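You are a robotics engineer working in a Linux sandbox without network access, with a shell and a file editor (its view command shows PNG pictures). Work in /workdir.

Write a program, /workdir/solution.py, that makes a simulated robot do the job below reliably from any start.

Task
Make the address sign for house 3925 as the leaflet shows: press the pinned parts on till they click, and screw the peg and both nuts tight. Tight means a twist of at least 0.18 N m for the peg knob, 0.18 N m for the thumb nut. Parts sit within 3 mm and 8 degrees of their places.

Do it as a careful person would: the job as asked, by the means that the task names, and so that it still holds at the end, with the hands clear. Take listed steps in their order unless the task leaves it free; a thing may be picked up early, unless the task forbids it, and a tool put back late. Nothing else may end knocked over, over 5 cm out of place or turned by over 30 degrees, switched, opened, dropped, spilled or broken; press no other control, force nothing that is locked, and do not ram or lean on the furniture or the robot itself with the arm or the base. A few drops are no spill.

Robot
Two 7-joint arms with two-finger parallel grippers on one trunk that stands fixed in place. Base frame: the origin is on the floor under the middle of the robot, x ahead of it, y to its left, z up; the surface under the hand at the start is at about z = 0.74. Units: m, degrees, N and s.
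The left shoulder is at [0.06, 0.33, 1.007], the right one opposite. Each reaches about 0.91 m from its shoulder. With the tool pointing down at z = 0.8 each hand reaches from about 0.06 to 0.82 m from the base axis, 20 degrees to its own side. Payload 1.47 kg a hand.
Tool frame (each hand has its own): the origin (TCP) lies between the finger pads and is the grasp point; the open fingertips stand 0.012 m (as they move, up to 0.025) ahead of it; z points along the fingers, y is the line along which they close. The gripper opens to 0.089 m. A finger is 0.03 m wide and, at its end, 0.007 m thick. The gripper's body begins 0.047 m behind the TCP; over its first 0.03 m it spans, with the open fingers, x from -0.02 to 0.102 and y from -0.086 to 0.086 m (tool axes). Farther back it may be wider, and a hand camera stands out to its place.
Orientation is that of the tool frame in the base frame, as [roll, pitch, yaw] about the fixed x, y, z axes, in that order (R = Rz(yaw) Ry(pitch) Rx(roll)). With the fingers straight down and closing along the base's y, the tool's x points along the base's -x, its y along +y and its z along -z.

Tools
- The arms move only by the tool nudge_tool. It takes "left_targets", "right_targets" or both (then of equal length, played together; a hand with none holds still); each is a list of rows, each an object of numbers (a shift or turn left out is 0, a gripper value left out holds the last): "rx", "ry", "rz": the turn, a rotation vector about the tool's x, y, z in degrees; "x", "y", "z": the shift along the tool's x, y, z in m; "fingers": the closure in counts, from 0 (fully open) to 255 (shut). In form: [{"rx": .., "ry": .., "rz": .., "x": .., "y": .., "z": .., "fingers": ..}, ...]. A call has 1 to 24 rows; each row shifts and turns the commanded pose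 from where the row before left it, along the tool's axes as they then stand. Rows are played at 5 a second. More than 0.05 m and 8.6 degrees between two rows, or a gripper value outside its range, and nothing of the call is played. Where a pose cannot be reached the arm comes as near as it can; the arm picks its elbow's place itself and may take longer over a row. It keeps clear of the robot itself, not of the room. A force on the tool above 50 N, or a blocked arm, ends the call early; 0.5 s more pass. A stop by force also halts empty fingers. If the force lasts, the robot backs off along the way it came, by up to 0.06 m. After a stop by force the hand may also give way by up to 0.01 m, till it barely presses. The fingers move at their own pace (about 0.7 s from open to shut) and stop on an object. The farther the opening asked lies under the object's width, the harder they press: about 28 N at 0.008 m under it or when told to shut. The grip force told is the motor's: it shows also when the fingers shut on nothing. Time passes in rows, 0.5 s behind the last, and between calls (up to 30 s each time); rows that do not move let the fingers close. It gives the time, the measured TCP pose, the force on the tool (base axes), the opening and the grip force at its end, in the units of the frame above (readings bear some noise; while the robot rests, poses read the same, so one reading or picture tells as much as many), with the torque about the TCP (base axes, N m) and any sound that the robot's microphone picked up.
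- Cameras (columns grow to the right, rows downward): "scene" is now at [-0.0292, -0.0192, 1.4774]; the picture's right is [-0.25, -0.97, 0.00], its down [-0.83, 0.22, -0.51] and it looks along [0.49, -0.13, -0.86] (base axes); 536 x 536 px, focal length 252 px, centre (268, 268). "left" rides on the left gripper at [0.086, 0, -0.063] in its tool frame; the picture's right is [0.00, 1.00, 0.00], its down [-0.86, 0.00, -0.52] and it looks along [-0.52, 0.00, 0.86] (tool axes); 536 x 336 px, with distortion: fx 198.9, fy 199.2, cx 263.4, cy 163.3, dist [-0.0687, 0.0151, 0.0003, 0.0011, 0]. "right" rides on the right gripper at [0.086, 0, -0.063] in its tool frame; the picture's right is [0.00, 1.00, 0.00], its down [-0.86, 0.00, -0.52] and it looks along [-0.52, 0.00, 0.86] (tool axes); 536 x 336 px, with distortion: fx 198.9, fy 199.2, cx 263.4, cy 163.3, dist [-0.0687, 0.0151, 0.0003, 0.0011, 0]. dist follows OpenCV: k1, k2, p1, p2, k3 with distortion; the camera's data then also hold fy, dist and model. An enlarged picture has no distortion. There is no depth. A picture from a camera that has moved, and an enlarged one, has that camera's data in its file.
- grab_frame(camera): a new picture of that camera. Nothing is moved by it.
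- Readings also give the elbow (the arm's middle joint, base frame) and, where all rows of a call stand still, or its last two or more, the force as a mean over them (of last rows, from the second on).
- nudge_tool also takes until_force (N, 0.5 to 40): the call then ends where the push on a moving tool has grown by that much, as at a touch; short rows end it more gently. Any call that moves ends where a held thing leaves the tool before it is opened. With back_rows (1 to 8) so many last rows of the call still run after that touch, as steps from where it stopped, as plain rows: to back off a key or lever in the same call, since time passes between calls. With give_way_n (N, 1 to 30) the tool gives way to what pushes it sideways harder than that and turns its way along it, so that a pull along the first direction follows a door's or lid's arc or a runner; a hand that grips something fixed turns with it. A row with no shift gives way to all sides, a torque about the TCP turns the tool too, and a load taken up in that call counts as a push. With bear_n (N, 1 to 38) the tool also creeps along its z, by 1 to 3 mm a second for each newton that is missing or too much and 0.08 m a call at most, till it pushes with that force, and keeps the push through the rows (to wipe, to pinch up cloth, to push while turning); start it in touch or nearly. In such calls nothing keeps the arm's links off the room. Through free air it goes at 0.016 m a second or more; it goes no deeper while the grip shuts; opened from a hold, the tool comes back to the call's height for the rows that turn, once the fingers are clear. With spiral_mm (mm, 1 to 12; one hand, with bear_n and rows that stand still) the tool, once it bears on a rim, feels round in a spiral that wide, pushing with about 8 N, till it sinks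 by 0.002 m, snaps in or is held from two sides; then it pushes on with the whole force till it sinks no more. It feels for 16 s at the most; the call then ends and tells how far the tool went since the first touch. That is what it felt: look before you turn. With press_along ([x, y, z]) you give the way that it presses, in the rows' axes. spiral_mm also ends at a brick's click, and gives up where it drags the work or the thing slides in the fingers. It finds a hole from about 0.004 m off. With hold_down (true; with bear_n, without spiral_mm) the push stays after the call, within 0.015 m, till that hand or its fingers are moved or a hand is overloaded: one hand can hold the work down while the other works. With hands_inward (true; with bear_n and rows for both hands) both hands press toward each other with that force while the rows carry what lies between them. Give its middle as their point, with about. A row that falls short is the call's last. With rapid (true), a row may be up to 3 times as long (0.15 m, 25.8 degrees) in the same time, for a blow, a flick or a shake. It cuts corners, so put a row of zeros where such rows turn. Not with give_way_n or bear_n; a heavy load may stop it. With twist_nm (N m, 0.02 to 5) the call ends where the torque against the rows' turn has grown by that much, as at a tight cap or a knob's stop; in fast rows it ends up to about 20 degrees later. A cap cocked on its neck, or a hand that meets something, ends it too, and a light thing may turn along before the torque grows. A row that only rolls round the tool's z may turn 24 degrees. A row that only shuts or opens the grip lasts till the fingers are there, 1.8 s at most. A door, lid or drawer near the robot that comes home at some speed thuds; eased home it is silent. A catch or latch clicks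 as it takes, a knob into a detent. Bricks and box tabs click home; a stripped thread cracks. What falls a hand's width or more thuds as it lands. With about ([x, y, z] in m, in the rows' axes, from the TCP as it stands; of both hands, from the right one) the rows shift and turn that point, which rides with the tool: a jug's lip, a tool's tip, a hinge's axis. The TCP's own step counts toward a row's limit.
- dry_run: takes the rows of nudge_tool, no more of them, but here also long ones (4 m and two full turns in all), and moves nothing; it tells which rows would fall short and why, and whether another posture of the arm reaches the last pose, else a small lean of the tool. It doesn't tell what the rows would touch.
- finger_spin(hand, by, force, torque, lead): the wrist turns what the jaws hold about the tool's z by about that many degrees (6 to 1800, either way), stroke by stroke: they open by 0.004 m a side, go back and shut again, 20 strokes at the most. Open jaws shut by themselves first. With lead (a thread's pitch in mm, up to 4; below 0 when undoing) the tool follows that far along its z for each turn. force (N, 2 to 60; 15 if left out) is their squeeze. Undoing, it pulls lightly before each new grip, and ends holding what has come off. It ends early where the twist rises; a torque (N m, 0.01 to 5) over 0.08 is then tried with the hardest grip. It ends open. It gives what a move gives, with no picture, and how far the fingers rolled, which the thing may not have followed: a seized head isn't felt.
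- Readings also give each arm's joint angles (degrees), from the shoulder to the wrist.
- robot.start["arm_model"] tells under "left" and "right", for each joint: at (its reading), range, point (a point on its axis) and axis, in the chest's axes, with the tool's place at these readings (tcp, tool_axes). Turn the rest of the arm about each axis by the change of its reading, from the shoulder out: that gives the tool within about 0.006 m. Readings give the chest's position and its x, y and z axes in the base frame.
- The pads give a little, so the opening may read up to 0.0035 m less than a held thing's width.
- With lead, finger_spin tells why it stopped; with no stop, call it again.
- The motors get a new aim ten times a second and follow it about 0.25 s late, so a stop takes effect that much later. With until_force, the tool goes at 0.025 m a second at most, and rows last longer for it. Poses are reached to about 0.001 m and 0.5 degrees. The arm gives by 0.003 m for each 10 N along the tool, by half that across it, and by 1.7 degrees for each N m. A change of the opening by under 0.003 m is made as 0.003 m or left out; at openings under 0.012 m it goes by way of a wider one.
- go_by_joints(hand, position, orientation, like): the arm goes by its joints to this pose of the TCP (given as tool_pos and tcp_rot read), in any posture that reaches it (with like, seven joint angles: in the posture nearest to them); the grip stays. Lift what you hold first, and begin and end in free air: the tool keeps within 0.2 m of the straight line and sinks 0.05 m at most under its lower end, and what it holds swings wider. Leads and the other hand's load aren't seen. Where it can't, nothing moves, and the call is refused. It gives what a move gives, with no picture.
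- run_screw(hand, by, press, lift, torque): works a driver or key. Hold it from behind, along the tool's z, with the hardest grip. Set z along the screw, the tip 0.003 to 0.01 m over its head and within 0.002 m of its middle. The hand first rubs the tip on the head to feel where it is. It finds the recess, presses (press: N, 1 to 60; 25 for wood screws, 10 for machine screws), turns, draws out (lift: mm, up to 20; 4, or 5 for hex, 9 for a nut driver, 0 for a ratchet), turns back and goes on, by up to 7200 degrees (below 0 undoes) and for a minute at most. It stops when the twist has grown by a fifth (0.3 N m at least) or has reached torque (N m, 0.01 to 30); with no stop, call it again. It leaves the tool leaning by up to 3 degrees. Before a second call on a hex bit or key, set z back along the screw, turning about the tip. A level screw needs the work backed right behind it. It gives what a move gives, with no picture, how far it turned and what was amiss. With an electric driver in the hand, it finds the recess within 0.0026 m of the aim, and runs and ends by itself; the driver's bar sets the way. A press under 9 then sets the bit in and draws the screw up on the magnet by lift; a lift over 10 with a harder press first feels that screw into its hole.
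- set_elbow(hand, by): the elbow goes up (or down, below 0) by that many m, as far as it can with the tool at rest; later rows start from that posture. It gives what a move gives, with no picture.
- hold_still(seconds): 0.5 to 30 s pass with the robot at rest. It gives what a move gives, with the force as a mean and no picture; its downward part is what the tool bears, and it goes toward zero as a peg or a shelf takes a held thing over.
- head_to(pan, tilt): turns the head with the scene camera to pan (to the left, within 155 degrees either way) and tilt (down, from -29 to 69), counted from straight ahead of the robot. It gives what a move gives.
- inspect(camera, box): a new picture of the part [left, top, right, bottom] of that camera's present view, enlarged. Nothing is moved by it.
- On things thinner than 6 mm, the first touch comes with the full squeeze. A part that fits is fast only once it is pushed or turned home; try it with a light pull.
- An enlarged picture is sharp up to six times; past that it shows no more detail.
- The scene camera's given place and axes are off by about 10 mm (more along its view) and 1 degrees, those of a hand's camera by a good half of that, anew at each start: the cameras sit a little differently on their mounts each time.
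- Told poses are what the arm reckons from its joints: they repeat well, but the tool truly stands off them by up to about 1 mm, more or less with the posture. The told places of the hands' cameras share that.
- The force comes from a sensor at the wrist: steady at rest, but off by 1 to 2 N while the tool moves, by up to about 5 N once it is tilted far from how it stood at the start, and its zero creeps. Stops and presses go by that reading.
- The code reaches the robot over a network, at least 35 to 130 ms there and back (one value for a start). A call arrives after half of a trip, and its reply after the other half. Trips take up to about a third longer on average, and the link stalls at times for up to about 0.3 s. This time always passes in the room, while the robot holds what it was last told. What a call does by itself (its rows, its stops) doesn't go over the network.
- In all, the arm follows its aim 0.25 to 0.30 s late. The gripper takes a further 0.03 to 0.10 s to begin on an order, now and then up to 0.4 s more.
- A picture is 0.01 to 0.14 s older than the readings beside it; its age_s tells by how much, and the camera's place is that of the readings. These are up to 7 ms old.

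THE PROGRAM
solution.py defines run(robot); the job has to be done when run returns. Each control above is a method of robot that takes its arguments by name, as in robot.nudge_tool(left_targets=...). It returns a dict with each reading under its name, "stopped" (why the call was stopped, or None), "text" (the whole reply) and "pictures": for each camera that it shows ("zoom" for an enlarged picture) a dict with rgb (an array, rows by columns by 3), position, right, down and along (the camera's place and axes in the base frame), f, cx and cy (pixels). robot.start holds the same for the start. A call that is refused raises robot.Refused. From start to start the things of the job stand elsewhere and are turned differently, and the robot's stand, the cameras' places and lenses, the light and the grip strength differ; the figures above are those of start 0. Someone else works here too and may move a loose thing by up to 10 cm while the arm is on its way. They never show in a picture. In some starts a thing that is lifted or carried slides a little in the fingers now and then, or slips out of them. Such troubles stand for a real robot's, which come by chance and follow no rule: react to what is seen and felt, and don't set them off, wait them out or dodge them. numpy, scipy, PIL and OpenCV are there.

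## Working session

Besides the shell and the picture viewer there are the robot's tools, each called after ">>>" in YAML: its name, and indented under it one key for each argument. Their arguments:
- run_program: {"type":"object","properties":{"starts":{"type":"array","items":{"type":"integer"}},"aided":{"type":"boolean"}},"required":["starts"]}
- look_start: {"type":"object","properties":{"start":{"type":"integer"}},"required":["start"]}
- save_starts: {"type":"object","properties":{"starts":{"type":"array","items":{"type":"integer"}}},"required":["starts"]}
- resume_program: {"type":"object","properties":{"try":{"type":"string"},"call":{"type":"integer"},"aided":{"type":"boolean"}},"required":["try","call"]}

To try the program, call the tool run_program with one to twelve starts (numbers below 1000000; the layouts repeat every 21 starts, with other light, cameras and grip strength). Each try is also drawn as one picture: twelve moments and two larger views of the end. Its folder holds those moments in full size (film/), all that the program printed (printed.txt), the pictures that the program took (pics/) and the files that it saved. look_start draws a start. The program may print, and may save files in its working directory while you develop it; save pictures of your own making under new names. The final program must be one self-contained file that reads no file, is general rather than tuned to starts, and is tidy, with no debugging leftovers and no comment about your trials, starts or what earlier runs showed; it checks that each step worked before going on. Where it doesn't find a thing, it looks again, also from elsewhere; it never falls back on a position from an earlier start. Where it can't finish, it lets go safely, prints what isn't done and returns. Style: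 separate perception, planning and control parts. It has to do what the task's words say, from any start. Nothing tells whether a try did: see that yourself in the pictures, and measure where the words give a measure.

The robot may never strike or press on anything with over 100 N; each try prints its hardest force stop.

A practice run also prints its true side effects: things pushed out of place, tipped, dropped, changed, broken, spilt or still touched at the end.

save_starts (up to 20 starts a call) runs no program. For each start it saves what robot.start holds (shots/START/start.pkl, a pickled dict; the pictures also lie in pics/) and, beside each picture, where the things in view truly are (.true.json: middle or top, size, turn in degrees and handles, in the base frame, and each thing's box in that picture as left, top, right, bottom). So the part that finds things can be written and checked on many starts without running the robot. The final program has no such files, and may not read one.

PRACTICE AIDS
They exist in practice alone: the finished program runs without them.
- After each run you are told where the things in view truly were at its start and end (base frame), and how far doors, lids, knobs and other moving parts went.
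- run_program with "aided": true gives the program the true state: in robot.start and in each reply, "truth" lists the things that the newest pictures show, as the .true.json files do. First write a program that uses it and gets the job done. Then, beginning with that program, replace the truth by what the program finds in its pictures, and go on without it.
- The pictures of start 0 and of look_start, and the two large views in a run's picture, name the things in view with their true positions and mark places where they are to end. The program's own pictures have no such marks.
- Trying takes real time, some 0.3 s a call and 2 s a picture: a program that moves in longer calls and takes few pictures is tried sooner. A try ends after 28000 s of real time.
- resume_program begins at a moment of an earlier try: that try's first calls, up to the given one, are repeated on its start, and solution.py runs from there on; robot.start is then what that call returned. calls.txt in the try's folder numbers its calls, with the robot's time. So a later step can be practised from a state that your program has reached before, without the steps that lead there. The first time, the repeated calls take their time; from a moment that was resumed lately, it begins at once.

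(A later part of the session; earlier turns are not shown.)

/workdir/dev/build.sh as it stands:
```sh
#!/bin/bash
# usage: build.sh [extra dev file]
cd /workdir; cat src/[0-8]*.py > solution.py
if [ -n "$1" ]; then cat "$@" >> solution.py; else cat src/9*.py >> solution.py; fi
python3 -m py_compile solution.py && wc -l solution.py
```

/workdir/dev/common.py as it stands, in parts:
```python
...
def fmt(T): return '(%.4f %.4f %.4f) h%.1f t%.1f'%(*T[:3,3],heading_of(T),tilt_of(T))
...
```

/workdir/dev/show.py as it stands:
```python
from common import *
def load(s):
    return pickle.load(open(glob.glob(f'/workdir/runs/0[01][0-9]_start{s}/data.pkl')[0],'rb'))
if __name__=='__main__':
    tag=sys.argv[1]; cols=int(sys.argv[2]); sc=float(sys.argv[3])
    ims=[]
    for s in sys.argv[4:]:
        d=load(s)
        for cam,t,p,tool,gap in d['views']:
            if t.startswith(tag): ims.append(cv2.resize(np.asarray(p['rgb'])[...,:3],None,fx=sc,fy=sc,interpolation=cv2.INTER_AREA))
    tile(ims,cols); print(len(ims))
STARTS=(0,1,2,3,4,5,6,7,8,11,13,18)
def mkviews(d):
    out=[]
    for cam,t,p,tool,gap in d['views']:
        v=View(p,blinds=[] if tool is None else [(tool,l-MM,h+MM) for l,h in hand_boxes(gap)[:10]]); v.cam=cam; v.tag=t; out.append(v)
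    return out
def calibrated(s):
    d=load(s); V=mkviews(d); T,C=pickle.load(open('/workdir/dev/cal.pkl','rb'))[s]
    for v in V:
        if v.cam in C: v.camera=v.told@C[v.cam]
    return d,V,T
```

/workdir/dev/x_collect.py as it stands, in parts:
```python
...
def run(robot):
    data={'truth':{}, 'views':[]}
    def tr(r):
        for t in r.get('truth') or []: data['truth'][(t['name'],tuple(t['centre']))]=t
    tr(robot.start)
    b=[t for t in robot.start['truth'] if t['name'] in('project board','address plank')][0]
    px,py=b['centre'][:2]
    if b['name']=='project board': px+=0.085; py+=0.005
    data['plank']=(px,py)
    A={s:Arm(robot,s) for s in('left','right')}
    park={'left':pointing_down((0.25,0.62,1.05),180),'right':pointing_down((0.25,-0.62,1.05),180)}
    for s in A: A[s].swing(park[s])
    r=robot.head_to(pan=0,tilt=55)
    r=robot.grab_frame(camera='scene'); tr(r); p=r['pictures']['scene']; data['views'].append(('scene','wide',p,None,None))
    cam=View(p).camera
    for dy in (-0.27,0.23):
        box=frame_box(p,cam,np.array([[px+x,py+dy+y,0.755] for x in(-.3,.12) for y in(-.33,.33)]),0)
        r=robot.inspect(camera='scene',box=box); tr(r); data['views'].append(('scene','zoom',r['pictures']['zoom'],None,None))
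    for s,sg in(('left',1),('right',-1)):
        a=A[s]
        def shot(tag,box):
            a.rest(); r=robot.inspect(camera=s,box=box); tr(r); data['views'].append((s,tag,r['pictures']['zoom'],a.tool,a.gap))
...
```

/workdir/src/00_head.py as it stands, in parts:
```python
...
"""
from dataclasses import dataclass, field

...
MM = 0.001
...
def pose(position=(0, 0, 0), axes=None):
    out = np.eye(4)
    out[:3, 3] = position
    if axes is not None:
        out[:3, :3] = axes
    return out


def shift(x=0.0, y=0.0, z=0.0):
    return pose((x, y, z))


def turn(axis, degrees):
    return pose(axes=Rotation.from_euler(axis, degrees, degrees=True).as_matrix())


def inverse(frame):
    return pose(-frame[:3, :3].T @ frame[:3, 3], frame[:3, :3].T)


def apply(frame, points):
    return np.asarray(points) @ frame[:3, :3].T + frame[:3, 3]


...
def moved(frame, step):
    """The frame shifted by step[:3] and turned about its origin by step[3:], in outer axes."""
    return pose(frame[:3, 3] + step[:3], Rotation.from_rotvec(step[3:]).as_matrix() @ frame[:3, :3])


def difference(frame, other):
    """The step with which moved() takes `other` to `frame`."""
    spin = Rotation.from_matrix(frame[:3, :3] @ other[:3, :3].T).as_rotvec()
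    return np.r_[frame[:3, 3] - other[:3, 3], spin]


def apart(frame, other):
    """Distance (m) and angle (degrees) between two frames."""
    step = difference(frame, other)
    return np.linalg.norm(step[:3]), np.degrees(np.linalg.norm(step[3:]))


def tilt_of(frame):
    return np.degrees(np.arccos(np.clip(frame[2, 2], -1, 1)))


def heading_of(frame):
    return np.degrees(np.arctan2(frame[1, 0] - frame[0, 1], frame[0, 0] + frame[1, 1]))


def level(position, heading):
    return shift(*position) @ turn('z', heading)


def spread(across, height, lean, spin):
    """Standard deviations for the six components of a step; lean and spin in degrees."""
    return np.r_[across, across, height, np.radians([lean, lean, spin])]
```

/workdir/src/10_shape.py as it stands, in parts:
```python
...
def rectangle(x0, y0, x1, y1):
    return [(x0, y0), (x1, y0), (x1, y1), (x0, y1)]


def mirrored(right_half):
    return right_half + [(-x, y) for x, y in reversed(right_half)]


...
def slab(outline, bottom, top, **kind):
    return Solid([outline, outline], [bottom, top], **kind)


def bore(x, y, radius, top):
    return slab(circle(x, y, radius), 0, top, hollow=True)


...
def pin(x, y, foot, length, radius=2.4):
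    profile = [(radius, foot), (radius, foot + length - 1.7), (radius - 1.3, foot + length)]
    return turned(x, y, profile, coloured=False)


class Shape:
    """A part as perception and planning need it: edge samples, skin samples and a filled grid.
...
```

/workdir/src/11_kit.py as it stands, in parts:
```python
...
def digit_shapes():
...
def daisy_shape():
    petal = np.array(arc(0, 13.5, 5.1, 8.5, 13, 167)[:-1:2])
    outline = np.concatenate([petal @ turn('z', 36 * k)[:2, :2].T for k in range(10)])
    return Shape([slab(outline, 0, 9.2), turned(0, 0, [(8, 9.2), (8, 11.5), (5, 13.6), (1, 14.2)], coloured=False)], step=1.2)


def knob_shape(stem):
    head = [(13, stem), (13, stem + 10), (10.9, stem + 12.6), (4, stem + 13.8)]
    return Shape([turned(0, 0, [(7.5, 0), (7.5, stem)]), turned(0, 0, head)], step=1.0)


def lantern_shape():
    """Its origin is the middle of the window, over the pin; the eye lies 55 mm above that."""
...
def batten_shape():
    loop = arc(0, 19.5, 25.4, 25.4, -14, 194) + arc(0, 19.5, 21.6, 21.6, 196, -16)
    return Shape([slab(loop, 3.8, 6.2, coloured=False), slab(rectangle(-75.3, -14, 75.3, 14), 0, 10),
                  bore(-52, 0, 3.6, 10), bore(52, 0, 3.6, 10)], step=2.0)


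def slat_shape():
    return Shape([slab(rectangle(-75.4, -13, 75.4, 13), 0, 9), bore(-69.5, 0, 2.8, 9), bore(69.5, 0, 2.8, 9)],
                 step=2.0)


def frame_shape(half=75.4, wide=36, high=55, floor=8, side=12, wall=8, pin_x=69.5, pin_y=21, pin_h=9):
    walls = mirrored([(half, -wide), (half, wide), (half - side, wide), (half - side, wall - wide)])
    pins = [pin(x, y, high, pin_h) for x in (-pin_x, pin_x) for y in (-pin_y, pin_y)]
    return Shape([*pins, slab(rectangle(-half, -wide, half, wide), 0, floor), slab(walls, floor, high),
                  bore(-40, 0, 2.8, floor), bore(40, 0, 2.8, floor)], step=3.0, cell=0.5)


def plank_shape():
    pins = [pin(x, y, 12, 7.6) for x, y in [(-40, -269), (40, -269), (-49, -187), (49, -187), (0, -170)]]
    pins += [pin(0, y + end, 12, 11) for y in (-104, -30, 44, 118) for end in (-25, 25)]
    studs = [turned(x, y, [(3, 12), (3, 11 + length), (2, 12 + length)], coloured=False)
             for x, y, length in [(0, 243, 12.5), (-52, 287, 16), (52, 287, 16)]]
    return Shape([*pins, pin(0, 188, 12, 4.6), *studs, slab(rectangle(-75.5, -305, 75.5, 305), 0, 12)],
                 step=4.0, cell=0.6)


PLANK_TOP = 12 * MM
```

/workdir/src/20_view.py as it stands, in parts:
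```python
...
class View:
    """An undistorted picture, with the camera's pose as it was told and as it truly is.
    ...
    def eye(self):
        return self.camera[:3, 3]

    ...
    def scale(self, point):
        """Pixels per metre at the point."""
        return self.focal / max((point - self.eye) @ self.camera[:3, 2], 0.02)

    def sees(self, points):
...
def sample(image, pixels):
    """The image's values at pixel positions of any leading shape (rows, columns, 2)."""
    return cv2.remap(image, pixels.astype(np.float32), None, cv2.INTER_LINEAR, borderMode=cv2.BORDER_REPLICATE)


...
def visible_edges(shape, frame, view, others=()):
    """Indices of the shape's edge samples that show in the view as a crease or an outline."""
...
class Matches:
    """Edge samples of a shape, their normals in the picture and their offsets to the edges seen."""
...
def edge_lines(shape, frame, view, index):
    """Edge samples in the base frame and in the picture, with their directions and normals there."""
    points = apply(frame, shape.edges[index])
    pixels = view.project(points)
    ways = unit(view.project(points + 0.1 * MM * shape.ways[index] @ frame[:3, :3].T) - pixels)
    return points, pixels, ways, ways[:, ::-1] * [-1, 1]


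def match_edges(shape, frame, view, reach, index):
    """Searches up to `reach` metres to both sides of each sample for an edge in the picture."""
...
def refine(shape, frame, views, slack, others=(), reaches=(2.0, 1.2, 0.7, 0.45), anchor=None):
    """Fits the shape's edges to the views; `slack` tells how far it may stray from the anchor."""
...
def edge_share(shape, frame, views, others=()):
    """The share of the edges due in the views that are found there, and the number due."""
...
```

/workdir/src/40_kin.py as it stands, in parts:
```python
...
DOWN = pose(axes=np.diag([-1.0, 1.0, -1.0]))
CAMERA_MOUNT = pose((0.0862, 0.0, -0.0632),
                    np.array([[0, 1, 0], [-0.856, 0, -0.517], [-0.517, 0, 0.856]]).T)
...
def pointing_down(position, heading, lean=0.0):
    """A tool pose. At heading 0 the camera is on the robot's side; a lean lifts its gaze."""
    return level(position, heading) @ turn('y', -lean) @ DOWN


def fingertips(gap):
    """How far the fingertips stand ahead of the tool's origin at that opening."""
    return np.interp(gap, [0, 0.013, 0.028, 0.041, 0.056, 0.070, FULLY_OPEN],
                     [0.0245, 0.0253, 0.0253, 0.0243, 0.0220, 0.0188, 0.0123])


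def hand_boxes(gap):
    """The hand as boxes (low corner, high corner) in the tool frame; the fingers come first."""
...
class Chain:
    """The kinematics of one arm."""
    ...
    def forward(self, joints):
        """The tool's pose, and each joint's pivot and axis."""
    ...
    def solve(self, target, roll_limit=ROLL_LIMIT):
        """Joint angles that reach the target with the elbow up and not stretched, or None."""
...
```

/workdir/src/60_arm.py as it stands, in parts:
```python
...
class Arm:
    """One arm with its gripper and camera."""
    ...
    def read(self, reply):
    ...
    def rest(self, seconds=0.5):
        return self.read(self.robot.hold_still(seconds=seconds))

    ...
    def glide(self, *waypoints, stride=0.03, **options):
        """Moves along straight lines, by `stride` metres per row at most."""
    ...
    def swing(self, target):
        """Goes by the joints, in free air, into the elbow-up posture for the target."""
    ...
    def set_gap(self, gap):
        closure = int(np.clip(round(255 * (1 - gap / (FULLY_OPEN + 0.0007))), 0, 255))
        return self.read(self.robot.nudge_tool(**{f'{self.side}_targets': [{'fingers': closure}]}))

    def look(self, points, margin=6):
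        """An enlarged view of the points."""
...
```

View /workdir/dev/m.png

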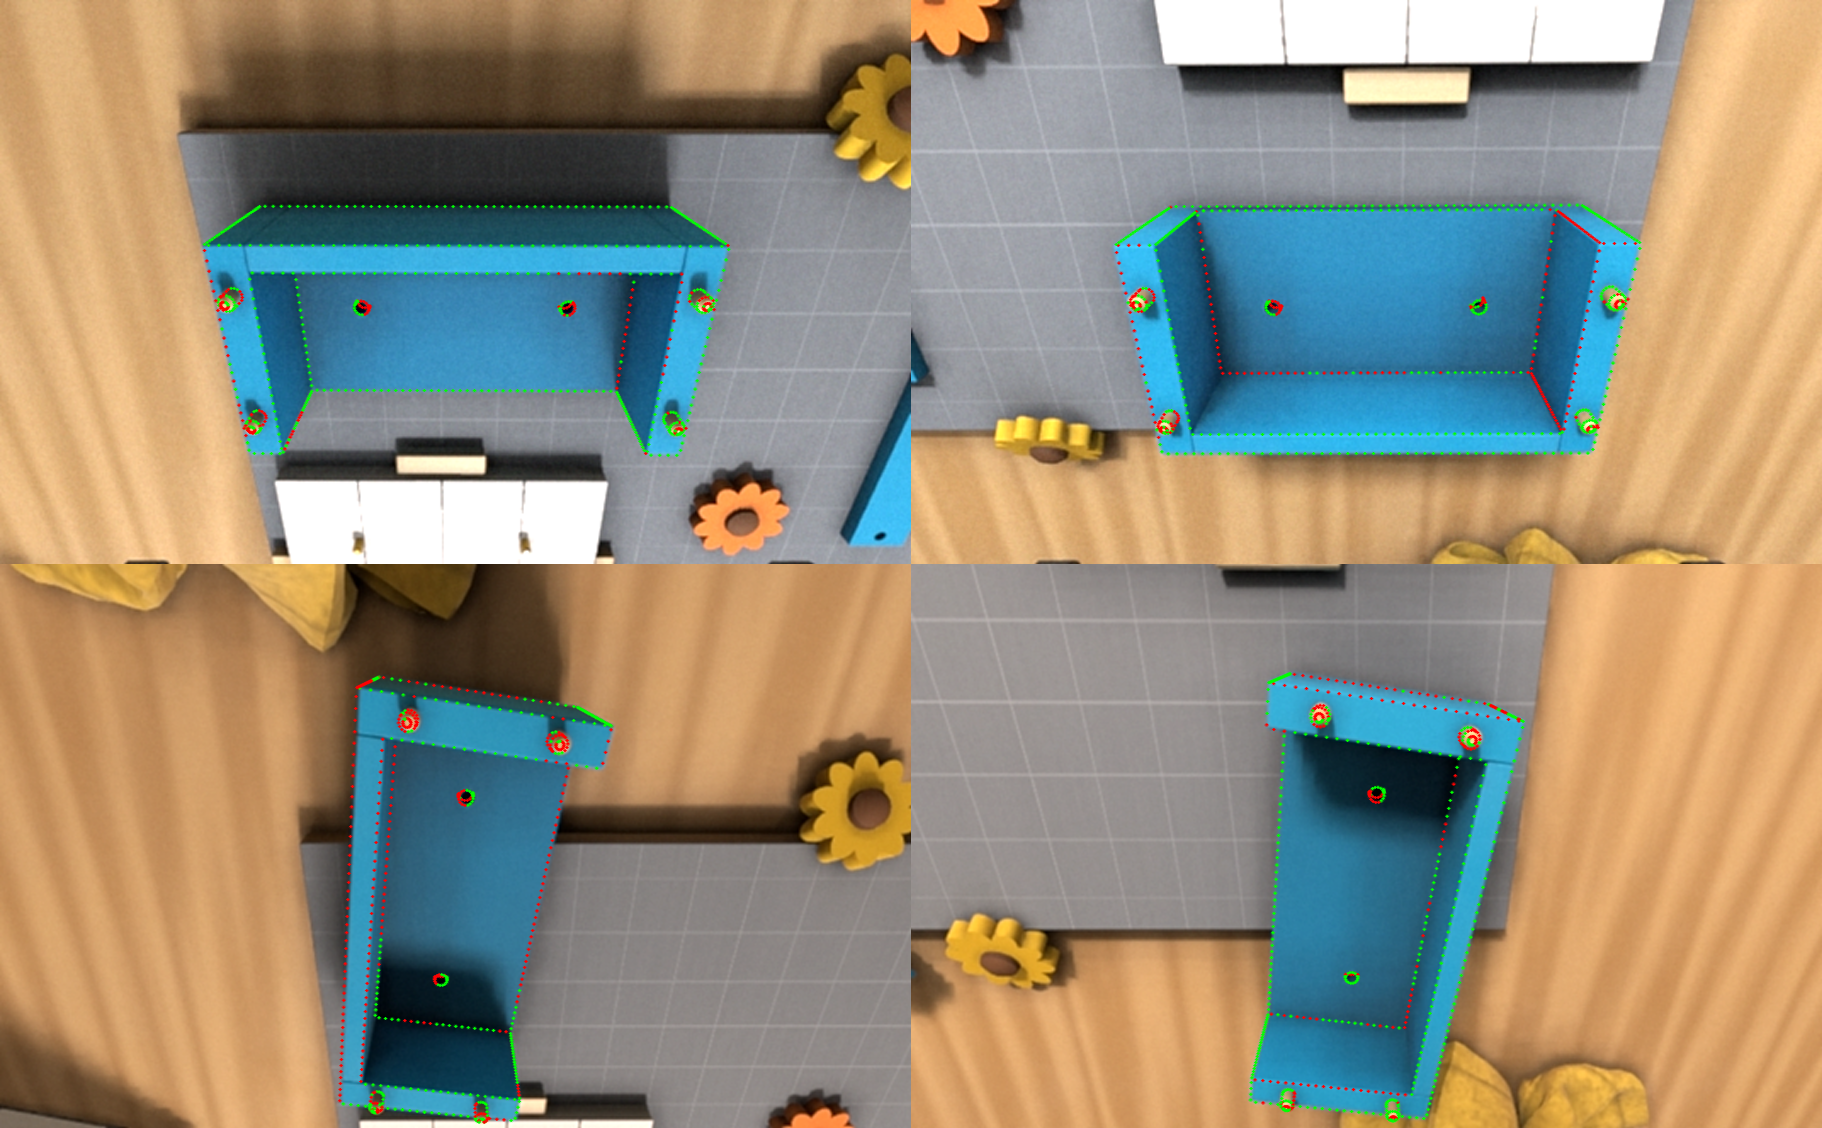

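```bash
cd /workdir; python3 - <<'E'
s=open('src/11_kit.py').read()
i=s.index('def frame_shape'); j=s.index('def plank_shape')
s=s[:i]+'''def frame_shape():
    walls = mirrored([(75.5, -36), (75.5, 36), (63.7, 36), (63.7, -28)])
    pins = [pin(x, y, 55.5, 8.5) for x in (-69.5, 69.5) for y in (-21, 21)]
    return Shape([*pins, slab(rectangle(-75.5, -36, 75.5, 36), 0, 8), slab(walls, 8, 55.5),
                  bore(-40, 0, 2.8, 8), bore(40, 0, 2.8, 8)], step=3.0, cell=0.5)


'''+s[j:]
s=s.replace('PLANK_TOP = 12 * MM\n\n\n','')
open('src/11_kit.py','w').write(s)
E
cat > src/12_parts.py <<'E'
TABLE_HEIGHT = 0.74
PLANK_TOP = 12 * MM
MAT_THICKNESS = 15 * MM
MAT_LOW, MAT_HIGH = np.array([-0.260, -0.445]), np.array([0.090, 0.435])
ROUND = 24


@dataclass(eq=False)
class Part:
    """A part of the kit. Lengths are in millimetres, and `seat` is given in the plank's frame.

    `face` is the height of the top face, `symmetry` the number of turns that look alike, and
    `depth` how far the pins or studs go in. A pinch is (x, y, fingertip height, heading, width),
    and `pushes` are the points (x, y, z) on which the part is pressed home.
    """
    name: str
    shape: Shape
    colour: str
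    face: float
    symmetry: int
    seat: tuple
    depth: float
    pinches: list
    pushes: list = ()
    threaded: bool = False

    def place_on(self, plank):
        return plank @ shift(*np.array(self.seat) * MM)

    def twins(self, frame):
        """All poses in which the part looks as it does in this one."""
        return [frame @ turn('z', 360 * k / self.symmetry) for k in range(self.symmetry)]


def sign_parts():
    """The parts in the order of the leaflet's steps."""
    slat, daisy, nut, digits = slat_shape(), daisy_shape(), knob_shape(4), digit_shapes()
    parts = [Part('planter frame', frame_shape(), 'blue', 55.5, 1, (0, -269, 12), 7.6,
                  [(x, -32, 30, 0, 8) for x in (0, -20, 20)], [(0, 0, 8)])]
    parts += [Part(f'{name} slat', slat, 'blue', 9, 2, (0, y, 67.5), 8.5,
                   [(x, 0, 2, 0, 26) for x in (0, -20, 20, -40, 40)], [(0, 0, 9)])
              for name, y in (('lower', -290), ('upper', -248))]
    parts += [Part(f'{colour} daisy', daisy, colour, 9.2, 10, (x, y, 12), 7.6,
                   [(0, 0, 2, 18 + 36 * k, 41.5) for k in range(5)], [(0, 0, 14)])
              for colour, x, y in (('yellow', -49, -187), ('orange', 49, -187), ('pink', 0, -170))]
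    parts += [Part(f'digit {name}', digits[name], 'black', 10.4, 1, (0, y, 12), 11,
                   [(0, waist, 2, 90, 41), (0, 0, 2, 0, 63.5)], [(0, 0, 10.4)])
              for name, y, waist in (('three', 118, -10), ('nine', 44, 3), ('two', -30, 6), ('five', -104, -10))]
    parts += [Part('lantern', lantern_shape(), 'sky', 19, 1, (0, 188, 12), 12.5,
                   [(0, 0, 4, 90, 38)], [(0, 0, 18.3)]),
              Part('peg knob', knob_shape(18), 'black', 28, ROUND, (0, 243, 18), 6.5,
                   [(0, 0, 18, 15 * k, 26) for k in range(12)], threaded=True),
              Part('hanger batten', batten_shape(), 'brown', 10, 1, (0, 287, 12), 16,
                   [(x, 0, 2, 0, 28) for x in (0, -46, 46)])]
    parts += [Part(f'{name} thumb nut', nut, 'brass', 14, ROUND, (x, 287, 22), 6,
                   [(0, 0, 4, 15 * k, 26) for k in range(12)], threaded=True)
              for name, x in (('near', -52), ('far', 52))]
    return parts


E
cat > src/22_calib.py <<'E'
def match_rim(plank, frame, view, reach):
    """Searches across the outline of the plank's top for the place where its white ends."""
    on_top = np.abs(plank.edges[:, 2] - PLANK_TOP) < 0.1 * MM
    index = np.flatnonzero(on_top & (np.abs(plank.edges[:, :2] / plank.high[:2]).max(1) > 0.99))
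    index = index[view.sees(apply(frame, plank.edges[index]))]
    points, pixels, _, normals = edge_lines(plank, frame, view, index)
    if not len(points):
        return Matches(points, normals, np.zeros(0), np.zeros(0))
    reach = reach * view.scale(points.mean(0))
    offsets = np.arange(-np.ceil(reach) - 3, np.ceil(reach) + 4)
    white = sample(view.tones, pixels[:, None] + offsets[:, None] * normals[:, None])[..., 2]
    fall = white[:, :-4] - white[:, 4:]
    found = offsets[2:-2][fall.argmax(1)]
    clear = np.clip(4 * fall.max(1) / white.max(1), 0, 1)
    return Matches(points, normals, found, clear / (1 + (found / (0.4 * reach)) ** 2) ** 2)


def calibrate(plank, frame, views, height_slack):
    """Fits the plank's pose and a hand camera's place on its mount to that camera's views."""
    slack = np.r_[spread(0.03, height_slack, 0.1, 3), spread(0.005, 0.01, 0.5, 0.5)]
    anchor, correction = frame, inverse(views[0].told) @ views[0].camera
    for reach in (30, 18, 10, 6, 3, 1.5, 1.0, 0.7, 0.5):
        visible = [visible_edges(plank, frame, view) if reach < 2 else None for view in views]
        for _ in range(3):
            normal = np.diag(1 / slack ** 2)
            target = normal @ np.r_[difference(anchor, frame), difference(np.eye(4), correction)]
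            for view, index in zip(views, visible):
                matches = (match_rim(plank, frame, view, reach * MM) if index is None
                           else match_edges(plank, frame, view, reach * MM, index))
                slopes = np.c_[matches.slopes(view, frame[:3, 3]),
                               -matches.slopes(view, view.eye) @ np.kron(np.eye(2), view.told[:3, :3])]
                weighted = slopes.T * matches.weights / (16 + 4 * reach ** 2)
                normal, target = normal + weighted @ slopes, target + weighted @ matches.offsets
            step = np.linalg.solve(normal, target)
            frame, correction = moved(frame, step[:6]), moved(correction, step[6:])
            for view in views:
                view.camera = view.told @ correction
    return frame, correction


E
cat > src/45_plan.py <<'E'
class Bench:
    """What is known of the table: the plank, the mat under it, and where each part lies."""

    def __init__(self, plank_shape, plank):
        self.plank_shape, self.plank = plank_shape, plank
        self.poses = {}
        self.fitted = []

    @property
    def mat_height(self):
        return self.plank[2, 3]

    def ground(self, points):
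        """The height of the table, the mat or the plank under each point."""
        local = apply(inverse(self.plank), points)[..., :2]
        on_mat = np.all((local > MAT_LOW) & (local < MAT_HIGH), -1)
        on_plank = np.all(np.abs(local) < self.plank_shape.high[:2], -1)
        return self.mat_height - MAT_THICKNESS * ~on_mat + PLANK_TOP * on_plank

    def others(self, part):
        return [(other.shape, frame) for other, frame in self.poses.items() if other is not part]

    def floor_points(self, middle):
        steps = np.arange(-0.09, 0.09, 2.5 * MM)
        points = np.stack(np.meshgrid(steps, steps, [0.0]), -1).reshape(-1, 3) + middle
        points[:, 2] = self.ground(points)
        return points

    def obstacles(self, part):
        """Points on the other parts, on the pins, and on the leaflet's side of the work."""
        skin = self.plank_shape.skin
        fence = np.stack(np.meshgrid([0.17], np.arange(-0.3, 0.3, 0.01), np.arange(0, 0.3, 0.01)), -1)
        fixed = np.r_[skin[skin[:, 2] > PLANK_TOP + MM], fence.reshape(-1, 3)]
        return np.concatenate([apply(self.plank, fixed),
                               *(apply(frame, shape.skin) for shape, frame in self.others(part))])


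def clearance(tool, gap, points, sweep=0.0):
    """The hand's least distance to the points as it comes in along its axis over `sweep` metres."""
    local = apply(inverse(tool), points)
    boxes = hand_boxes(gap) - [[0, 0, sweep], [0, 0, 0]]
    near = np.all((local > boxes[:, 0].min(0) - 0.02) & (local < boxes[:, 1].max(0) + 0.02), 1)
    outside = np.maximum(boxes[:, None, 0] - local[near], local[near] - boxes[:, None, 1])
    return np.linalg.norm(np.maximum(outside, 0), axis=2).min(initial=0.02)


@dataclass
class Grip:
    """The tool's pose in the part's frame. Only a straight grip will do for fitting the part."""
    tool: np.ndarray
    width: float
    cost: float
    straight: bool


def grips_for(part):
    grips = []
    for x, y, z, heading, width in part.pinches:
        for flip, pitch, rise in product((0, 180), (0, -20, 20, -35, 35, -50, 50), (0, 2, 4)):
            tips = level(np.array([x, y, z + rise]) * MM, heading + flip) @ turn('y', pitch) @ DOWN
            cost = abs(x) / 20 + width / 30 + abs(pitch) / 15 + rise
            grips.append(Grip(tips @ shift(z=-fingertips(width * MM)), width * MM, cost, pitch == 0))
    return sorted(grips, key=lambda grip: grip.cost)


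@dataclass
class Stance:
    """An arm at a part with its jaws open by `gap`."""
    side: str
    grip: Grip
    part_pose: np.ndarray
    gap: float
    cost: float

    @property
    def tool(self):
        return self.part_pose @ self.grip.tool


class Planner:
    """Chooses the arm, the grip and the way for each part."""

    def __init__(self, bench, chains):
        self.bench, self.chains = bench, chains

    def reach_cost(self, side, tool):
        """None out of reach; else a cost that grows toward the ends of the arm's range."""
        joints = self.chains[side].solve(tool)
        if joints is None or self.chains[side].solve(tool @ shift(z=-0.06)) is None:
            return None
        return max(abs(joints[6]) - 110, 0) / 25 + max(60 - joints[3], 0) / 15

    def stances(self, part, frame, grips, margins, sides):
        """The ways in which the open hand fits round the part in that pose."""
        things = self.bench.obstacles(part)
        things = things[np.linalg.norm(things - frame[:3, 3], axis=1) < 0.3]
        floor = self.bench.floor_points(frame[:3, 3])
        for grip in grips:
            tool = frame @ grip.tool
            if -tool[2, 2] < np.cos(np.radians(52)) or clearance(tool, grip.width, floor) < 1.2 * MM:
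                continue
            rooms = [min(clearance(tool, grip.width + margin, things, 0.1), margin / 2) for margin in margins]
            best = int(np.argmax(rooms))
            if rooms[best] < 0.8 * MM:
                continue
            for side in sides:
                strain = self.reach_cost(side, tool)
                if strain is not None:
                    cost = strain + 6 * MM / rooms[best] + 6 * (1 + tool[2, 2])
                    yield Stance(side, grip, frame, grip.width + margins[best], cost)

    def direct(self, part, frame, goal):
        """The best pair of stances that takes the part from its pose straight to its seat."""
        grips = [grip for grip in grips_for(part) if grip.straight]
        picks = sorted(self.stances(part, frame, grips, PICK_MARGINS, self.chains),
                       key=lambda pick: pick.cost + pick.grip.cost)
        pairs = []
        for pick in picks[:4 if part.symmetry > 2 else None]:
            for twin in part.twins(goal):
                pairs += [(pick, put) for put in self.stances(part, twin, [pick.grip], PUT_MARGINS, [pick.side])]
        return min(pairs, key=pair_cost, default=None)


PICK_MARGINS = (0.016, 0.011, 0.007, 0.004)
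PUT_MARGINS = (0.010, 0.006, 0.004)


def pair_cost(pair):
    pick, put = pair
    return pick.grip.cost + pick.cost + put.cost + apart(pick.tool, put.tool)[1] / 200


E
sed -i 's/^from dataclasses import dataclass, field/from dataclasses import dataclass\nfrom itertools import product/' src/00_head.py
cd dev; cat >> show.py <<'E'
NAMES={'planter frame':['planter frame'],'planter slat':['lower slat','upper slat'],'wooden daisy':['pink daisy','orange daisy','yellow daisy'],'lantern ornament':['lantern'],'thumb nut':['near thumb nut','far thumb nut']}
def truth_poses(things,parts):
    by={p.name:p for p in parts}; out={}; used={}
    for t in sorted(things,key=lambda t:-t['centre'][1]):
        names=NAMES.get(t['name'],[t['name']]); k=used.get(t['name'],0)
        if names[0] not in by or k>=len(names): continue
        used[t['name']]=k+1; p=by[names[k]]
        F=level((*t['centre'][:2],t['foot_top_z'][0]),t['yaw']+90); F=F@shift(-p.shape.middle[0],-p.shape.middle[1],0); out[p]=F; p.tilt=t['tilt']
    return out
E
cat > t9.py <<'E'
from show import *
t=time.time(); parts=sign_parts(); P=plank_shape(); print(time.time()-t)
for s in (1,5):
    d=load(s); st=pickle.load(open(f'../shots/{s}/start.pkl','rb'))
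    B=Bench(P,level((*d['plank'],.755),0)); B.poses=truth_poses(d['truth'].values(),parts)
    pl=Planner(B,{c:Chain(st,c) for c in('left','right')})
    for p in parts:
        t=time.time(); r=pl.direct(p,B.poses[p],p.place_on(B.plank))
        print(s,p.name,fmt(B.poses[p]),'%.1fs'%(time.time()-t),None if r is None else (r[0].side,round(heading_of(r[0].tool@DOWN)),round(heading_of(r[1].tool@DOWN)),round(r[0].gap-r[0].grip.width,3),round(r[1].gap-r[0].grip.width,3),np.round([r[0].grip.cost,r[0].cost,r[1].cost],1)))
        B.poses[p]=p.place_on(B.plank)
E
python3 t9.py
```

```text
0.2534146308898926
1 planter frame (0.5610 -0.5480 0.7400) h24.0 t0.0 0.5s ('right', -156, 180, 0.016, 0.01, array([0.3, 0.7, 1.2]))
1 lower slat (0.3120 -0.2300 0.7550) h90.0 t0.0 3.4s ('right', -90, 180, 0.016, 0.01, array([0.9, 0.8, 1.4]))
1 upper slat (0.3120 -0.4150 0.7550) h90.0 t0.0 2.2s ('right', 90, 180, 0.016, 0.01, array([0.9, 0.8, 2.8]))
1 yellow daisy (0.4180 -0.5440 0.7400) h21.0 t0.0 1.7s ('right', 75, 90, 0.016, 0.01, array([1.4, 0.8, 1.2]))
1 orange daisy (0.3940 -0.3550 0.7550) h-69.0 t0.0 2.5s ('right', -159, -126, 0.016, 0.01, array([1.4, 0.8, 1.2]))
1 pink daisy (0.3680 -0.2810 0.7550) h93.0 t0.0 2.3s ('right', 111, 162, 0.016, 0.01, array([1.4, 0.8, 2.7]))
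1 digit three (0.3852 0.0130 0.7550) h0.0 t0.0 0.7s ('left', 90, 90, 0.016, 0.01, array([1.4, 0.8, 1.2]))
1 digit nine (0.3850 -0.1810 0.7550) h0.0 t0.0 0.9s ('left', 90, 90, 0.016, 0.01, array([1.4, 0.8, 1.2]))
1 digit two (0.3849 -0.0840 0.7550) h0.0 t0.0 0.9s ('left', 90, 90, 0.016, 0.01, array([1.4, 0.8, 1.2]))
1 digit five (0.3850 0.1100 0.7550) h0.0 t0.0 1.1s ('right', -90, -90, 0.016, 0.01, array([1.4, 0.8, 1.2]))
1 lantern (0.3993 0.2847 0.7550) h-80.0 t0.0 0.3s ('left', -170, -90, 0.016, 0.01, array([1.3, 0.8, 1.4]))
1 peg knob (0.2720 0.0750 0.7550) h-9.0 t0.0 2.9s ('left', -159, -165, 0.016, 0.01, array([0.9, 0.7, 1.2]))
1 hanger batten (0.2955 0.2200 0.7550) h-90.0 t0.0 1.0s ('left', 90, 180, 0.016, 0.01, array([3.2, 0.8, 1.2]))
1 near thumb nut (0.3020 -0.0080 0.7550) h180.0 t0.0 4.1s ('left', 180, 180, 0.016, 0.01, array([0.9, 0.8, 1.2]))
1 far thumb nut (0.2800 -0.1070 0.7550) h166.0 t0.0 3.9s ('left', 166, 180, 0.016, 0.01, array([0.9, 0.8, 1.2]))
5 planter frame (0.7020 -0.4500 0.7550) h82.0 t0.0 0.5s ('right', -98, 180, 0.016, 0.01, array([0.3, 0.8, 1.2]))
5 lower slat (0.4620 -0.1800 0.7550) h90.0 t0.0 3.2s ('right', -90, 180, 0.016, 0.01, array([0.9, 0.8, 1.4]))
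5 upper slat (0.4450 -0.4360 0.7550) h-57.0 t0.0 2.0s ('right', 123, 180, 0.016, 0.01, array([0.9, 0.8, 2.8]))
5 yellow daisy (0.5400 -0.4830 0.7380) h-103.0 t0.0 0.1s None
5 orange daisy (0.5110 -0.3130 0.7550) h-107.0 t0.0 2.1s ('right', -89, -90, 0.016, 0.01, array([1.4, 0.8, 1.2]))
5 pink daisy (0.5320 -0.2250 0.7550) h0.0 t0.0 2.5s ('right', -162, -162, 0.016, 0.01, array([1.4, 0.8, 2.7]))
5 digit three (0.5537 0.0704 0.7550) h-149.0 t0.0 0.7s ('left', 121, -90, 0.016, 0.01, array([1.4, 0.8, 1.3]))
5 digit nine (0.5350 -0.1310 0.7550) h0.0 t0.0 0.8s ('left', 90, 90, 0.016, 0.01, array([1.4, 0.8, 1.2]))
5 digit two (0.4960 -0.0641 0.7550) h95.0 t0.0 0.8s ('right', -175, 90, 0.016, 0.01, array([1.4, 0.8, 1.4]))
5 digit five (0.5350 0.1600 0.7550) h0.0 t0.0 1.1s ('right', -90, -90, 0.016, 0.01, array([1.4, 0.8, 1.2]))
5 lantern (0.5400 0.2600 0.7550) h0.0 t0.0 0.3s ('left', 90, 90, 0.016, 0.01, array([1.3, 0.8, 1.2]))
5 peg knob (0.4620 0.1300 0.7550) h0.0 t0.0 3.1s ('left', -150, -150, 0.016, 0.01, array([0.9, 0.7, 1.2]))
5 hanger batten (0.4456 0.2700 0.7550) h-90.0 t0.0 0.8s ('left', 90, 180, 0.016, 0.01, array([3.2, 0.8, 1.2]))
5 near thumb nut (0.4620 0.0600 0.7550) h0.0 t0.0 4.2s ('left', 180, 180, 0.016, 0.01, array([0.9, 0.8, 1.2]))
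5 far thumb nut (0.4190 -0.0110 0.7550) h-70.0 t0.0 3.6s ('left', 140, 135, 0.016, 0.01, array([0.9, 0.8, 1.3]))
```

```bash
cd /workdir; cat > dev/x_aid.py <<'E'
import pickle, time
NAMES={'planter frame':['planter frame'],'planter slat':['lower slat','upper slat'],'wooden daisy':['pink daisy','orange daisy','yellow daisy'],'lantern ornament':['lantern'],'thumb nut':['near thumb nut','far thumb nut']}
def truth_poses(things,parts):
    by={p.name:p for p in parts}; out={}; used={}
    for t in sorted(things,key=lambda t:-t['centre'][1]):
        names=NAMES.get(t['name'],[t['name']]); k=used.get(t['name'],0)
        if names[0] not in by or k>=len(names): continue
        used[t['name']]=k+1; p=by[names[k]]
        F=level((*t['centre'][:2],t['foot_top_z'][0]),t['yaw']+90); F=F@shift(-p.shape.middle[0],-p.shape.middle[1],0); out[p]=F
    return out
def fmt(T): return '(%.1f %.1f %.1f) h%.1f t%.1f'%(*T[:3,3]*1000,heading_of(T),tilt_of(T))
def corners(shape,F): return apply(F,np.array(list(product(*zip(shape.low,shape.high)))))
def extra(r):
    keep=[l for l in r['text'].split('\n') if not any(l.startswith(k) for k in('time','left_','right_','chest','head','truth'))]
    return ' | '.join(keep)[:400]
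E
cat > dev/x_mech.py <<'E'
def run(robot):
    parts=sign_parts(); P=plank_shape(); LOG=[]
    A={s:Arm(robot,s) for s in('left','right')}
    park={'left':pointing_down((0.25,0.62,1.05),180),'right':pointing_down((0.25,-0.62,1.05),180)}
    for s in A: A[s].swing(park[s])
    robot.head_to(pan=0,tilt=55); things=robot.grab_frame(camera='scene')['truth']
    px,py=[t for t in things if t['name']=='address plank'][0]['centre'][:2]
    T0=level((px,py,.755),0); planks={}
    for s,sg in(('left',1),('right',-1)):
        a=A[s]; views=[]
        def shot(box):
            a.rest(); views.append(View(robot.inspect(camera=s,box=box)['pictures']['zoom'],blinds=[(a.tool,l-MM,h+MM) for l,h in hand_boxes(a.gap)[:10]]))
        a.swing(pointing_down((px-0.17,py+sg*.12,1.08),180,-17)); shot([93,0,433,212])
        X=np.array([px,py+sg*0.22,0.767])
        for h,lean in((180,-15),(90,0),(270,0),(180-sg*45,-25)):
            T=pointing_down((0,0,0),h,lean); c=T@CAMERA_MOUNT; T[:3,3]=X-0.22*c[:3,2]-c[:3,3]
            try: a.swing(T); shot([133,62,393,223])
            except Setback as e: print(e)
        T,C=calibrate(P,T0,views,0.004); print(s,'plank',fmt(T))
        a.swing(pointing_down(apply(T,(-.045,sg*.12,.19)),180)); a.set_gap(0)
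        for k in range(2):
            a.glide(pointing_down(apply(T,(-.045,sg*.12,.012+.0245+.007)),180)); a.rest(); f0=a.force
            r=a.glide(pointing_down(apply(T,(-.045,sg*.12,.012+.0245-.006)),180),stride=(.001,.003)[k],until_force=2.5)
            print('touch',fmt(a.tool),(a.force-f0).round(1),extra(r)); a.rest(); print('   rest',fmt(a.tool),(a.force-f0).round(1),'-> plank z %.1f'%((a.tool[2,3]-.0245-.012)*1000))
        a.glide(pointing_down(apply(T,(-.045,sg*.12,.19)),180))
        a.correction=C; planks[s]=T; a.swing(park[s])
    B=Bench(P,planks['right']); B.poses=truth_poses(things,parts); pl=Planner(B,{s:A[s].chain for s in A}); last=None
    def high(T,z): T=T.copy(); T[2,3]=max(T[2,3],z); return T
    for p in parts:
        pair=pl.direct(p,B.poses[p],p.place_on(B.plank))
        if pair is None: print(p.name,'NO PLAN'); continue
        pick,put=pair; a=A[pick.side]; s=pick.side; B.plank=planks[s]
        if last is not None and last is not a: last.swing(park[last.side])
        last=a; print('==',p.name,s)
        a.swing(high(pick.tool,.95)); a.set_gap(pick.gap); a.glide(pick.tool@shift(z=-.06)); a.rest()
        v=a.look(corners(p.shape,B.poses[p])); F=refine(p.shape,B.poses[p],[v],spread(.004,.0005,.3,4),B.others(p),reaches=(4,2.5,1.2,.7,.45)); LOG.append((p.name,'pre',v,F))
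        print(' pre',fmt(B.poses[p]),'->',fmt(F),'%.2f'%edge_share(p.shape,F,[v],B.others(p))[0])
        G=F@pick.grip.tool; a.glide(G@shift(z=-.02)); r=a.glide(G,until_force=6); print(' down',r['stopped'],(difference(a.tool,G)*1000).round(1))
        a.set_gap(max(pick.grip.width-.010,0)); print(' gap %.1f sq %.1f'%(a.gap*1000,a.squeeze),a.force)
        held=inverse(a.tool)@F
        hover=put.part_pose@shift(z=p.depth*MM+.008)@inverse(held)
        zc=max(hover[2,3],G[2,3]+(.105 if 'slat' in p.name or 'daisy' in p.name else .06))
        a.glide(high(a.aim,zc),stride=.02)
        ja,jb=a.joints[6],a.chain.solve(hover,175)[6]; ax=a.chain.forward(a.joints)[2][6][2]
        tw=heading_of(hover@inverse(a.aim)); tw=min((tw,tw+360,tw-360),key=lambda t:abs(t-ax*(jb-ja)))
        S=a.aim; E=high(hover,zc)
        a.glide(*[pose(S[:3,3]+(E[:3,3]-S[:3,3])*t,turn('z',tw*t)[:3,:3]@S[:3,:3]) for t in(1/3,2/3)],E,hover); a.rest()
        v=a.look(np.r_[corners(p.shape,a.tool@held),corners(p.shape,put.part_pose)],margin=14)
        H=refine(p.shape,a.tool@held,[v],spread(.002,.001,2,4)); LOG.append((p.name,'held',v,H))
        oth=B.others(p)+[(p.shape,H)]
        if 'slat' in p.name: fr=parts[0]; base=refine(fr.shape,B.poses[fr],[v],spread(.001,.0005,.2,.3),B.others(fr)[:0]+[(p.shape,H)],reaches=(1.5,1,.6)); pk=base@inverse(fr.place_on(np.eye(4)))
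        else: pk=refine(P,B.plank,[v],spread(.001,.0005,.05,.1),oth,reaches=(1.5,1,.6))
        seat=pk@inverse(B.plank)@put.part_pose
        print(' held change',fmt(inverse(a.tool@held)@H),'%.2f'%edge_share(p.shape,H,[v])[0],' seat change',fmt(inverse(put.part_pose)@seat))
        held=inverse(a.tool)@H; goal=seat@inverse(held)
        def st(tag,r=None): print('  ',tag,fmt(inverse(seat)@a.tool@held),(a.force-f0).round(1),'gap %.1f'%(a.gap*1000),extra(r) if r else '')
        f0=a.force
        a.glide(shift(z=p.depth*MM+.003)@goal,stride=.004); a.rest(); st('above')
        r=a.glide(shift(z=-.002)@goal,stride=.002,until_force=4); st('touch',r)
        def bear(n,rows=6): return a.read(robot.nudge_tool(**{f'{s}_targets':[{}]*rows},bear_n=n))
        if p.threaded:
            for k in range(4):
                r=a.read(robot.finger_spin(hand=s,by=1800,force=15,torque=.25,lead=1.0)); a.aim=a.tool; st('spin',r)
                if 'twist' in r['text'] or 'torque' in extra(r): break
        else:
            for n in ((10,20,30,38) if p.pushes else (5,)):
                r=bear(n); st('bear %d'%n,r); a.aim=a.tool
                if 'click' in r['text']: break
        a.set_gap(put.gap); a.glide(a.aim@shift(z=-.05)); a.rest()
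        v=a.look(corners(p.shape,seat),margin=14); F=refine(p.shape,seat,[v],spread(.0005,.004,2,2),B.others(p),reaches=(3,2,1.2,.7,.45)); LOG.append((p.name,'after',v,F))
        print(' after',fmt(inverse(seat)@F),'%.2f'%edge_share(p.shape,F,[v],B.others(p))[0],'t',r['time'])
        B.poses[p]=seat; a.glide(high(a.aim,.95))
    last.swing(park[last.side])
    pickle.dump([(n,t,v.rgb,v.camera,v.told,v.focal,v.centre,v.blinds,F) for n,t,v,F in LOG],open('log.pkl','wb'))
E
dev/build.sh dev/x_aid.py dev/x_mech.py
```

```text
986 solution.py
```

>>> run_program:
  starts: [3]
  aided: true

```text
start 3: the program crashed; ended at 7 s after 4 calls; force stops 0; side effects: none; picture: runs/011_start3/film.png
truly, at the start (base frame, m): lantern ornament middle [0.513, 0.255, 0.765], turned -52.0 degrees; hanger batten middle [0.373, 0.206, 0.76], turned -30.0 degrees; planter frame middle [0.603, -0.57, 0.787], turned 34.0 degrees; planter slat middle [0.413, -0.218, 0.759], turned 15.0 degrees; planter slat middle [0.412, -0.465, 0.759], turned 0.0 degrees; digit five middle [0.459, 0.046, 0.76], turned -132.0 degrees; digit three middle [0.489, -0.059, 0.76], turned -160.0 degrees; digit two middle [0.485, -0.134, 0.76], turned -90.0 degrees; digit nine middle [0.485, -0.231, 0.76], turned -90.0 degrees; wooden daisy middle [0.482, -0.325, 0.762], turned -90.0 degrees; wooden daisy middle [0.482, -0.405, 0.762], turned -90.0 degrees; wooden daisy middle [0.487, -0.518, 0.762], turned 87.0 degrees; peg knob middle [0.374, 0.06, 0.771], turned 176.0 degrees; thumb nut middle [0.369, -0.032, 0.764], turned -79.0 degrees; thumb nut middle [0.516, 0.14, 0.764], turned 14.0 degrees; project board middle [0.54, -0.13, 0.751], turned -90.0 degrees
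truly, at the end (base frame, m): lantern ornament middle [0.513, 0.255, 0.765], turned -52.0 degrees; hanger batten middle [0.373, 0.206, 0.76], turned -30.0 degrees; planter frame middle [0.603, -0.57, 0.787], turned 34.0 degrees; planter slat middle [0.413, -0.218, 0.759], turned 15.0 degrees; planter slat middle [0.412, -0.465, 0.759], turned 0.0 degrees; digit five middle [0.459, 0.046, 0.76], turned -132.0 degrees; digit three middle [0.489, -0.059, 0.76], turned -160.0 degrees; digit two middle [0.485, -0.134, 0.76], turned -90.0 degrees; digit nine middle [0.485, -0.231, 0.76], turned -90.0 degrees; wooden daisy middle [0.482, -0.325, 0.762], turned -90.0 degrees; wooden daisy middle [0.482, -0.405, 0.762], turned -90.0 degrees; wooden daisy middle [0.487, -0.518, 0.762], turned 87.0 degrees; peg knob middle [0.374, 0.06, 0.771], turned 176.0 degrees; thumb nut middle [0.369, -0.032, 0.764], turned -79.0 degrees; thumb nut middle [0.516, 0.14, 0.764], turned 14.0 degrees
Traceback (most recent call last):
  File "solution.py", line 919, in run
    px,py=[t for t in things if t['name']=='address plank'][0]['centre'][:2]
          ~~~~~~~~~~~~~~~~~~~~~~~~~~~~~~~~~~~~~~~~~~~~~~~~~^^^
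IndexError: list index out of range
```

```bash
cd /workdir; sed -i "s/px,py=\[t for t in things if t\['name'\]=='address plank'\]\[0\]\['centre'\]\[:2\]/px,py=np.array([t for t in things if t['name']=='project board'][0]['centre'][:2])+[.085,.005]/" dev/x_mech.py; dev/build.sh dev/x_aid.py dev/x_mech.py
```

```text
986 solution.py
```

>>> run_program:
  starts: [3]
  aided: true

```text
start 3: the program crashed; ended at 7 s after 4 calls; force stops 0; side effects: none; picture: runs/012_start3/film.png
truly, at the start (base frame, m): lantern ornament middle [0.513, 0.255, 0.765], turned -52.0 degrees; hanger batten middle [0.373, 0.206, 0.76], turned -30.0 degrees; planter frame middle [0.603, -0.57, 0.787], turned 34.0 degrees; planter slat middle [0.413, -0.218, 0.759], turned 15.0 degrees; planter slat middle [0.412, -0.465, 0.759], turned 0.0 degrees; digit five middle [0.459, 0.046, 0.76], turned -132.0 degrees; digit three middle [0.489, -0.059, 0.76], turned -160.0 degrees; digit two middle [0.485, -0.134, 0.76], turned -90.0 degrees; digit nine middle [0.485, -0.231, 0.76], turned -90.0 degrees; wooden daisy middle [0.482, -0.325, 0.762], turned -90.0 degrees; wooden daisy middle [0.482, -0.405, 0.762], turned -90.0 degrees; wooden daisy middle [0.487, -0.518, 0.762], turned 87.0 degrees; peg knob middle [0.374, 0.06, 0.771], turned 176.0 degrees; thumb nut middle [0.369, -0.032, 0.764], turned -79.0 degrees; thumb nut middle [0.516, 0.14, 0.764], turned 14.0 degrees; project board middle [0.54, -0.13, 0.751], turned -90.0 degrees
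truly, at the end (base frame, m): lantern ornament middle [0.513, 0.255, 0.765], turned -52.0 degrees; hanger batten middle [0.373, 0.206, 0.76], turned -30.0 degrees; planter frame middle [0.603, -0.57, 0.787], turned 34.0 degrees; planter slat middle [0.413, -0.218, 0.759], turned 15.0 degrees; planter slat middle [0.412, -0.465, 0.759], turned 0.0 degrees; digit five middle [0.459, 0.046, 0.76], turned -132.0 degrees; digit three middle [0.489, -0.059, 0.76], turned -160.0 degrees; digit two middle [0.485, -0.134, 0.76], turned -90.0 degrees; digit nine middle [0.485, -0.231, 0.76], turned -90.0 degrees; wooden daisy middle [0.482, -0.325, 0.762], turned -90.0 degrees; wooden daisy middle [0.482, -0.405, 0.762], turned -90.0 degrees; wooden daisy middle [0.487, -0.518, 0.762], turned 87.0 degrees; peg knob middle [0.374, 0.06, 0.771], turned 176.0 degrees; thumb nut middle [0.369, -0.032, 0.764], turned -79.0 degrees; thumb nut middle [0.516, 0.14, 0.764], turned 14.0 degrees
Traceback (most recent call last):
  File "solution.py", line 919, in run
    px,py=np.array([t for t in things if t['name']=='project board'][0]['centre'][:2])+[.085,.005]
                   ~~~~~~~~~~~~~~~~~~~~~~~~~~~~~~~~~~~~~~~~~~~~~~~~~^^^
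IndexError: list index out of range
```

```bash
cd /workdir; python3 - <<'E'
s=open('dev/x_mech.py').read()
s=s.replace("things=robot.grab_frame(camera='scene')['truth']","rr=robot.grab_frame(camera='scene'); print(len(robot.start['truth']),[t['name'] for t in rr['truth']]); things=list({(t['name'],tuple(t['centre'])):t for t in robot.start['truth']+rr['truth']}.values())")
s=s.replace("px,py=np.array([t for t in things if t['name']=='project board'][0]['centre'][:2])+[.085,.005]","b=[t for t in things if t['name'] in('project board','address plank')][0]; px,py=np.array(b['centre'][:2])+np.array([.085,.005])*(b['name']=='project board')")
open('dev/x_mech.py','w').write(s)
E
dev/build.sh dev/x_aid.py dev/x_mech.py; cat runs/012_start3/calls.txt | cut -c1-200
```

```text
986 solution.py
1 2.9 s go_by_joints
2 6.1 s go_by_joints
3 7.3 s head_to
4 7.4 s grab_frame
```

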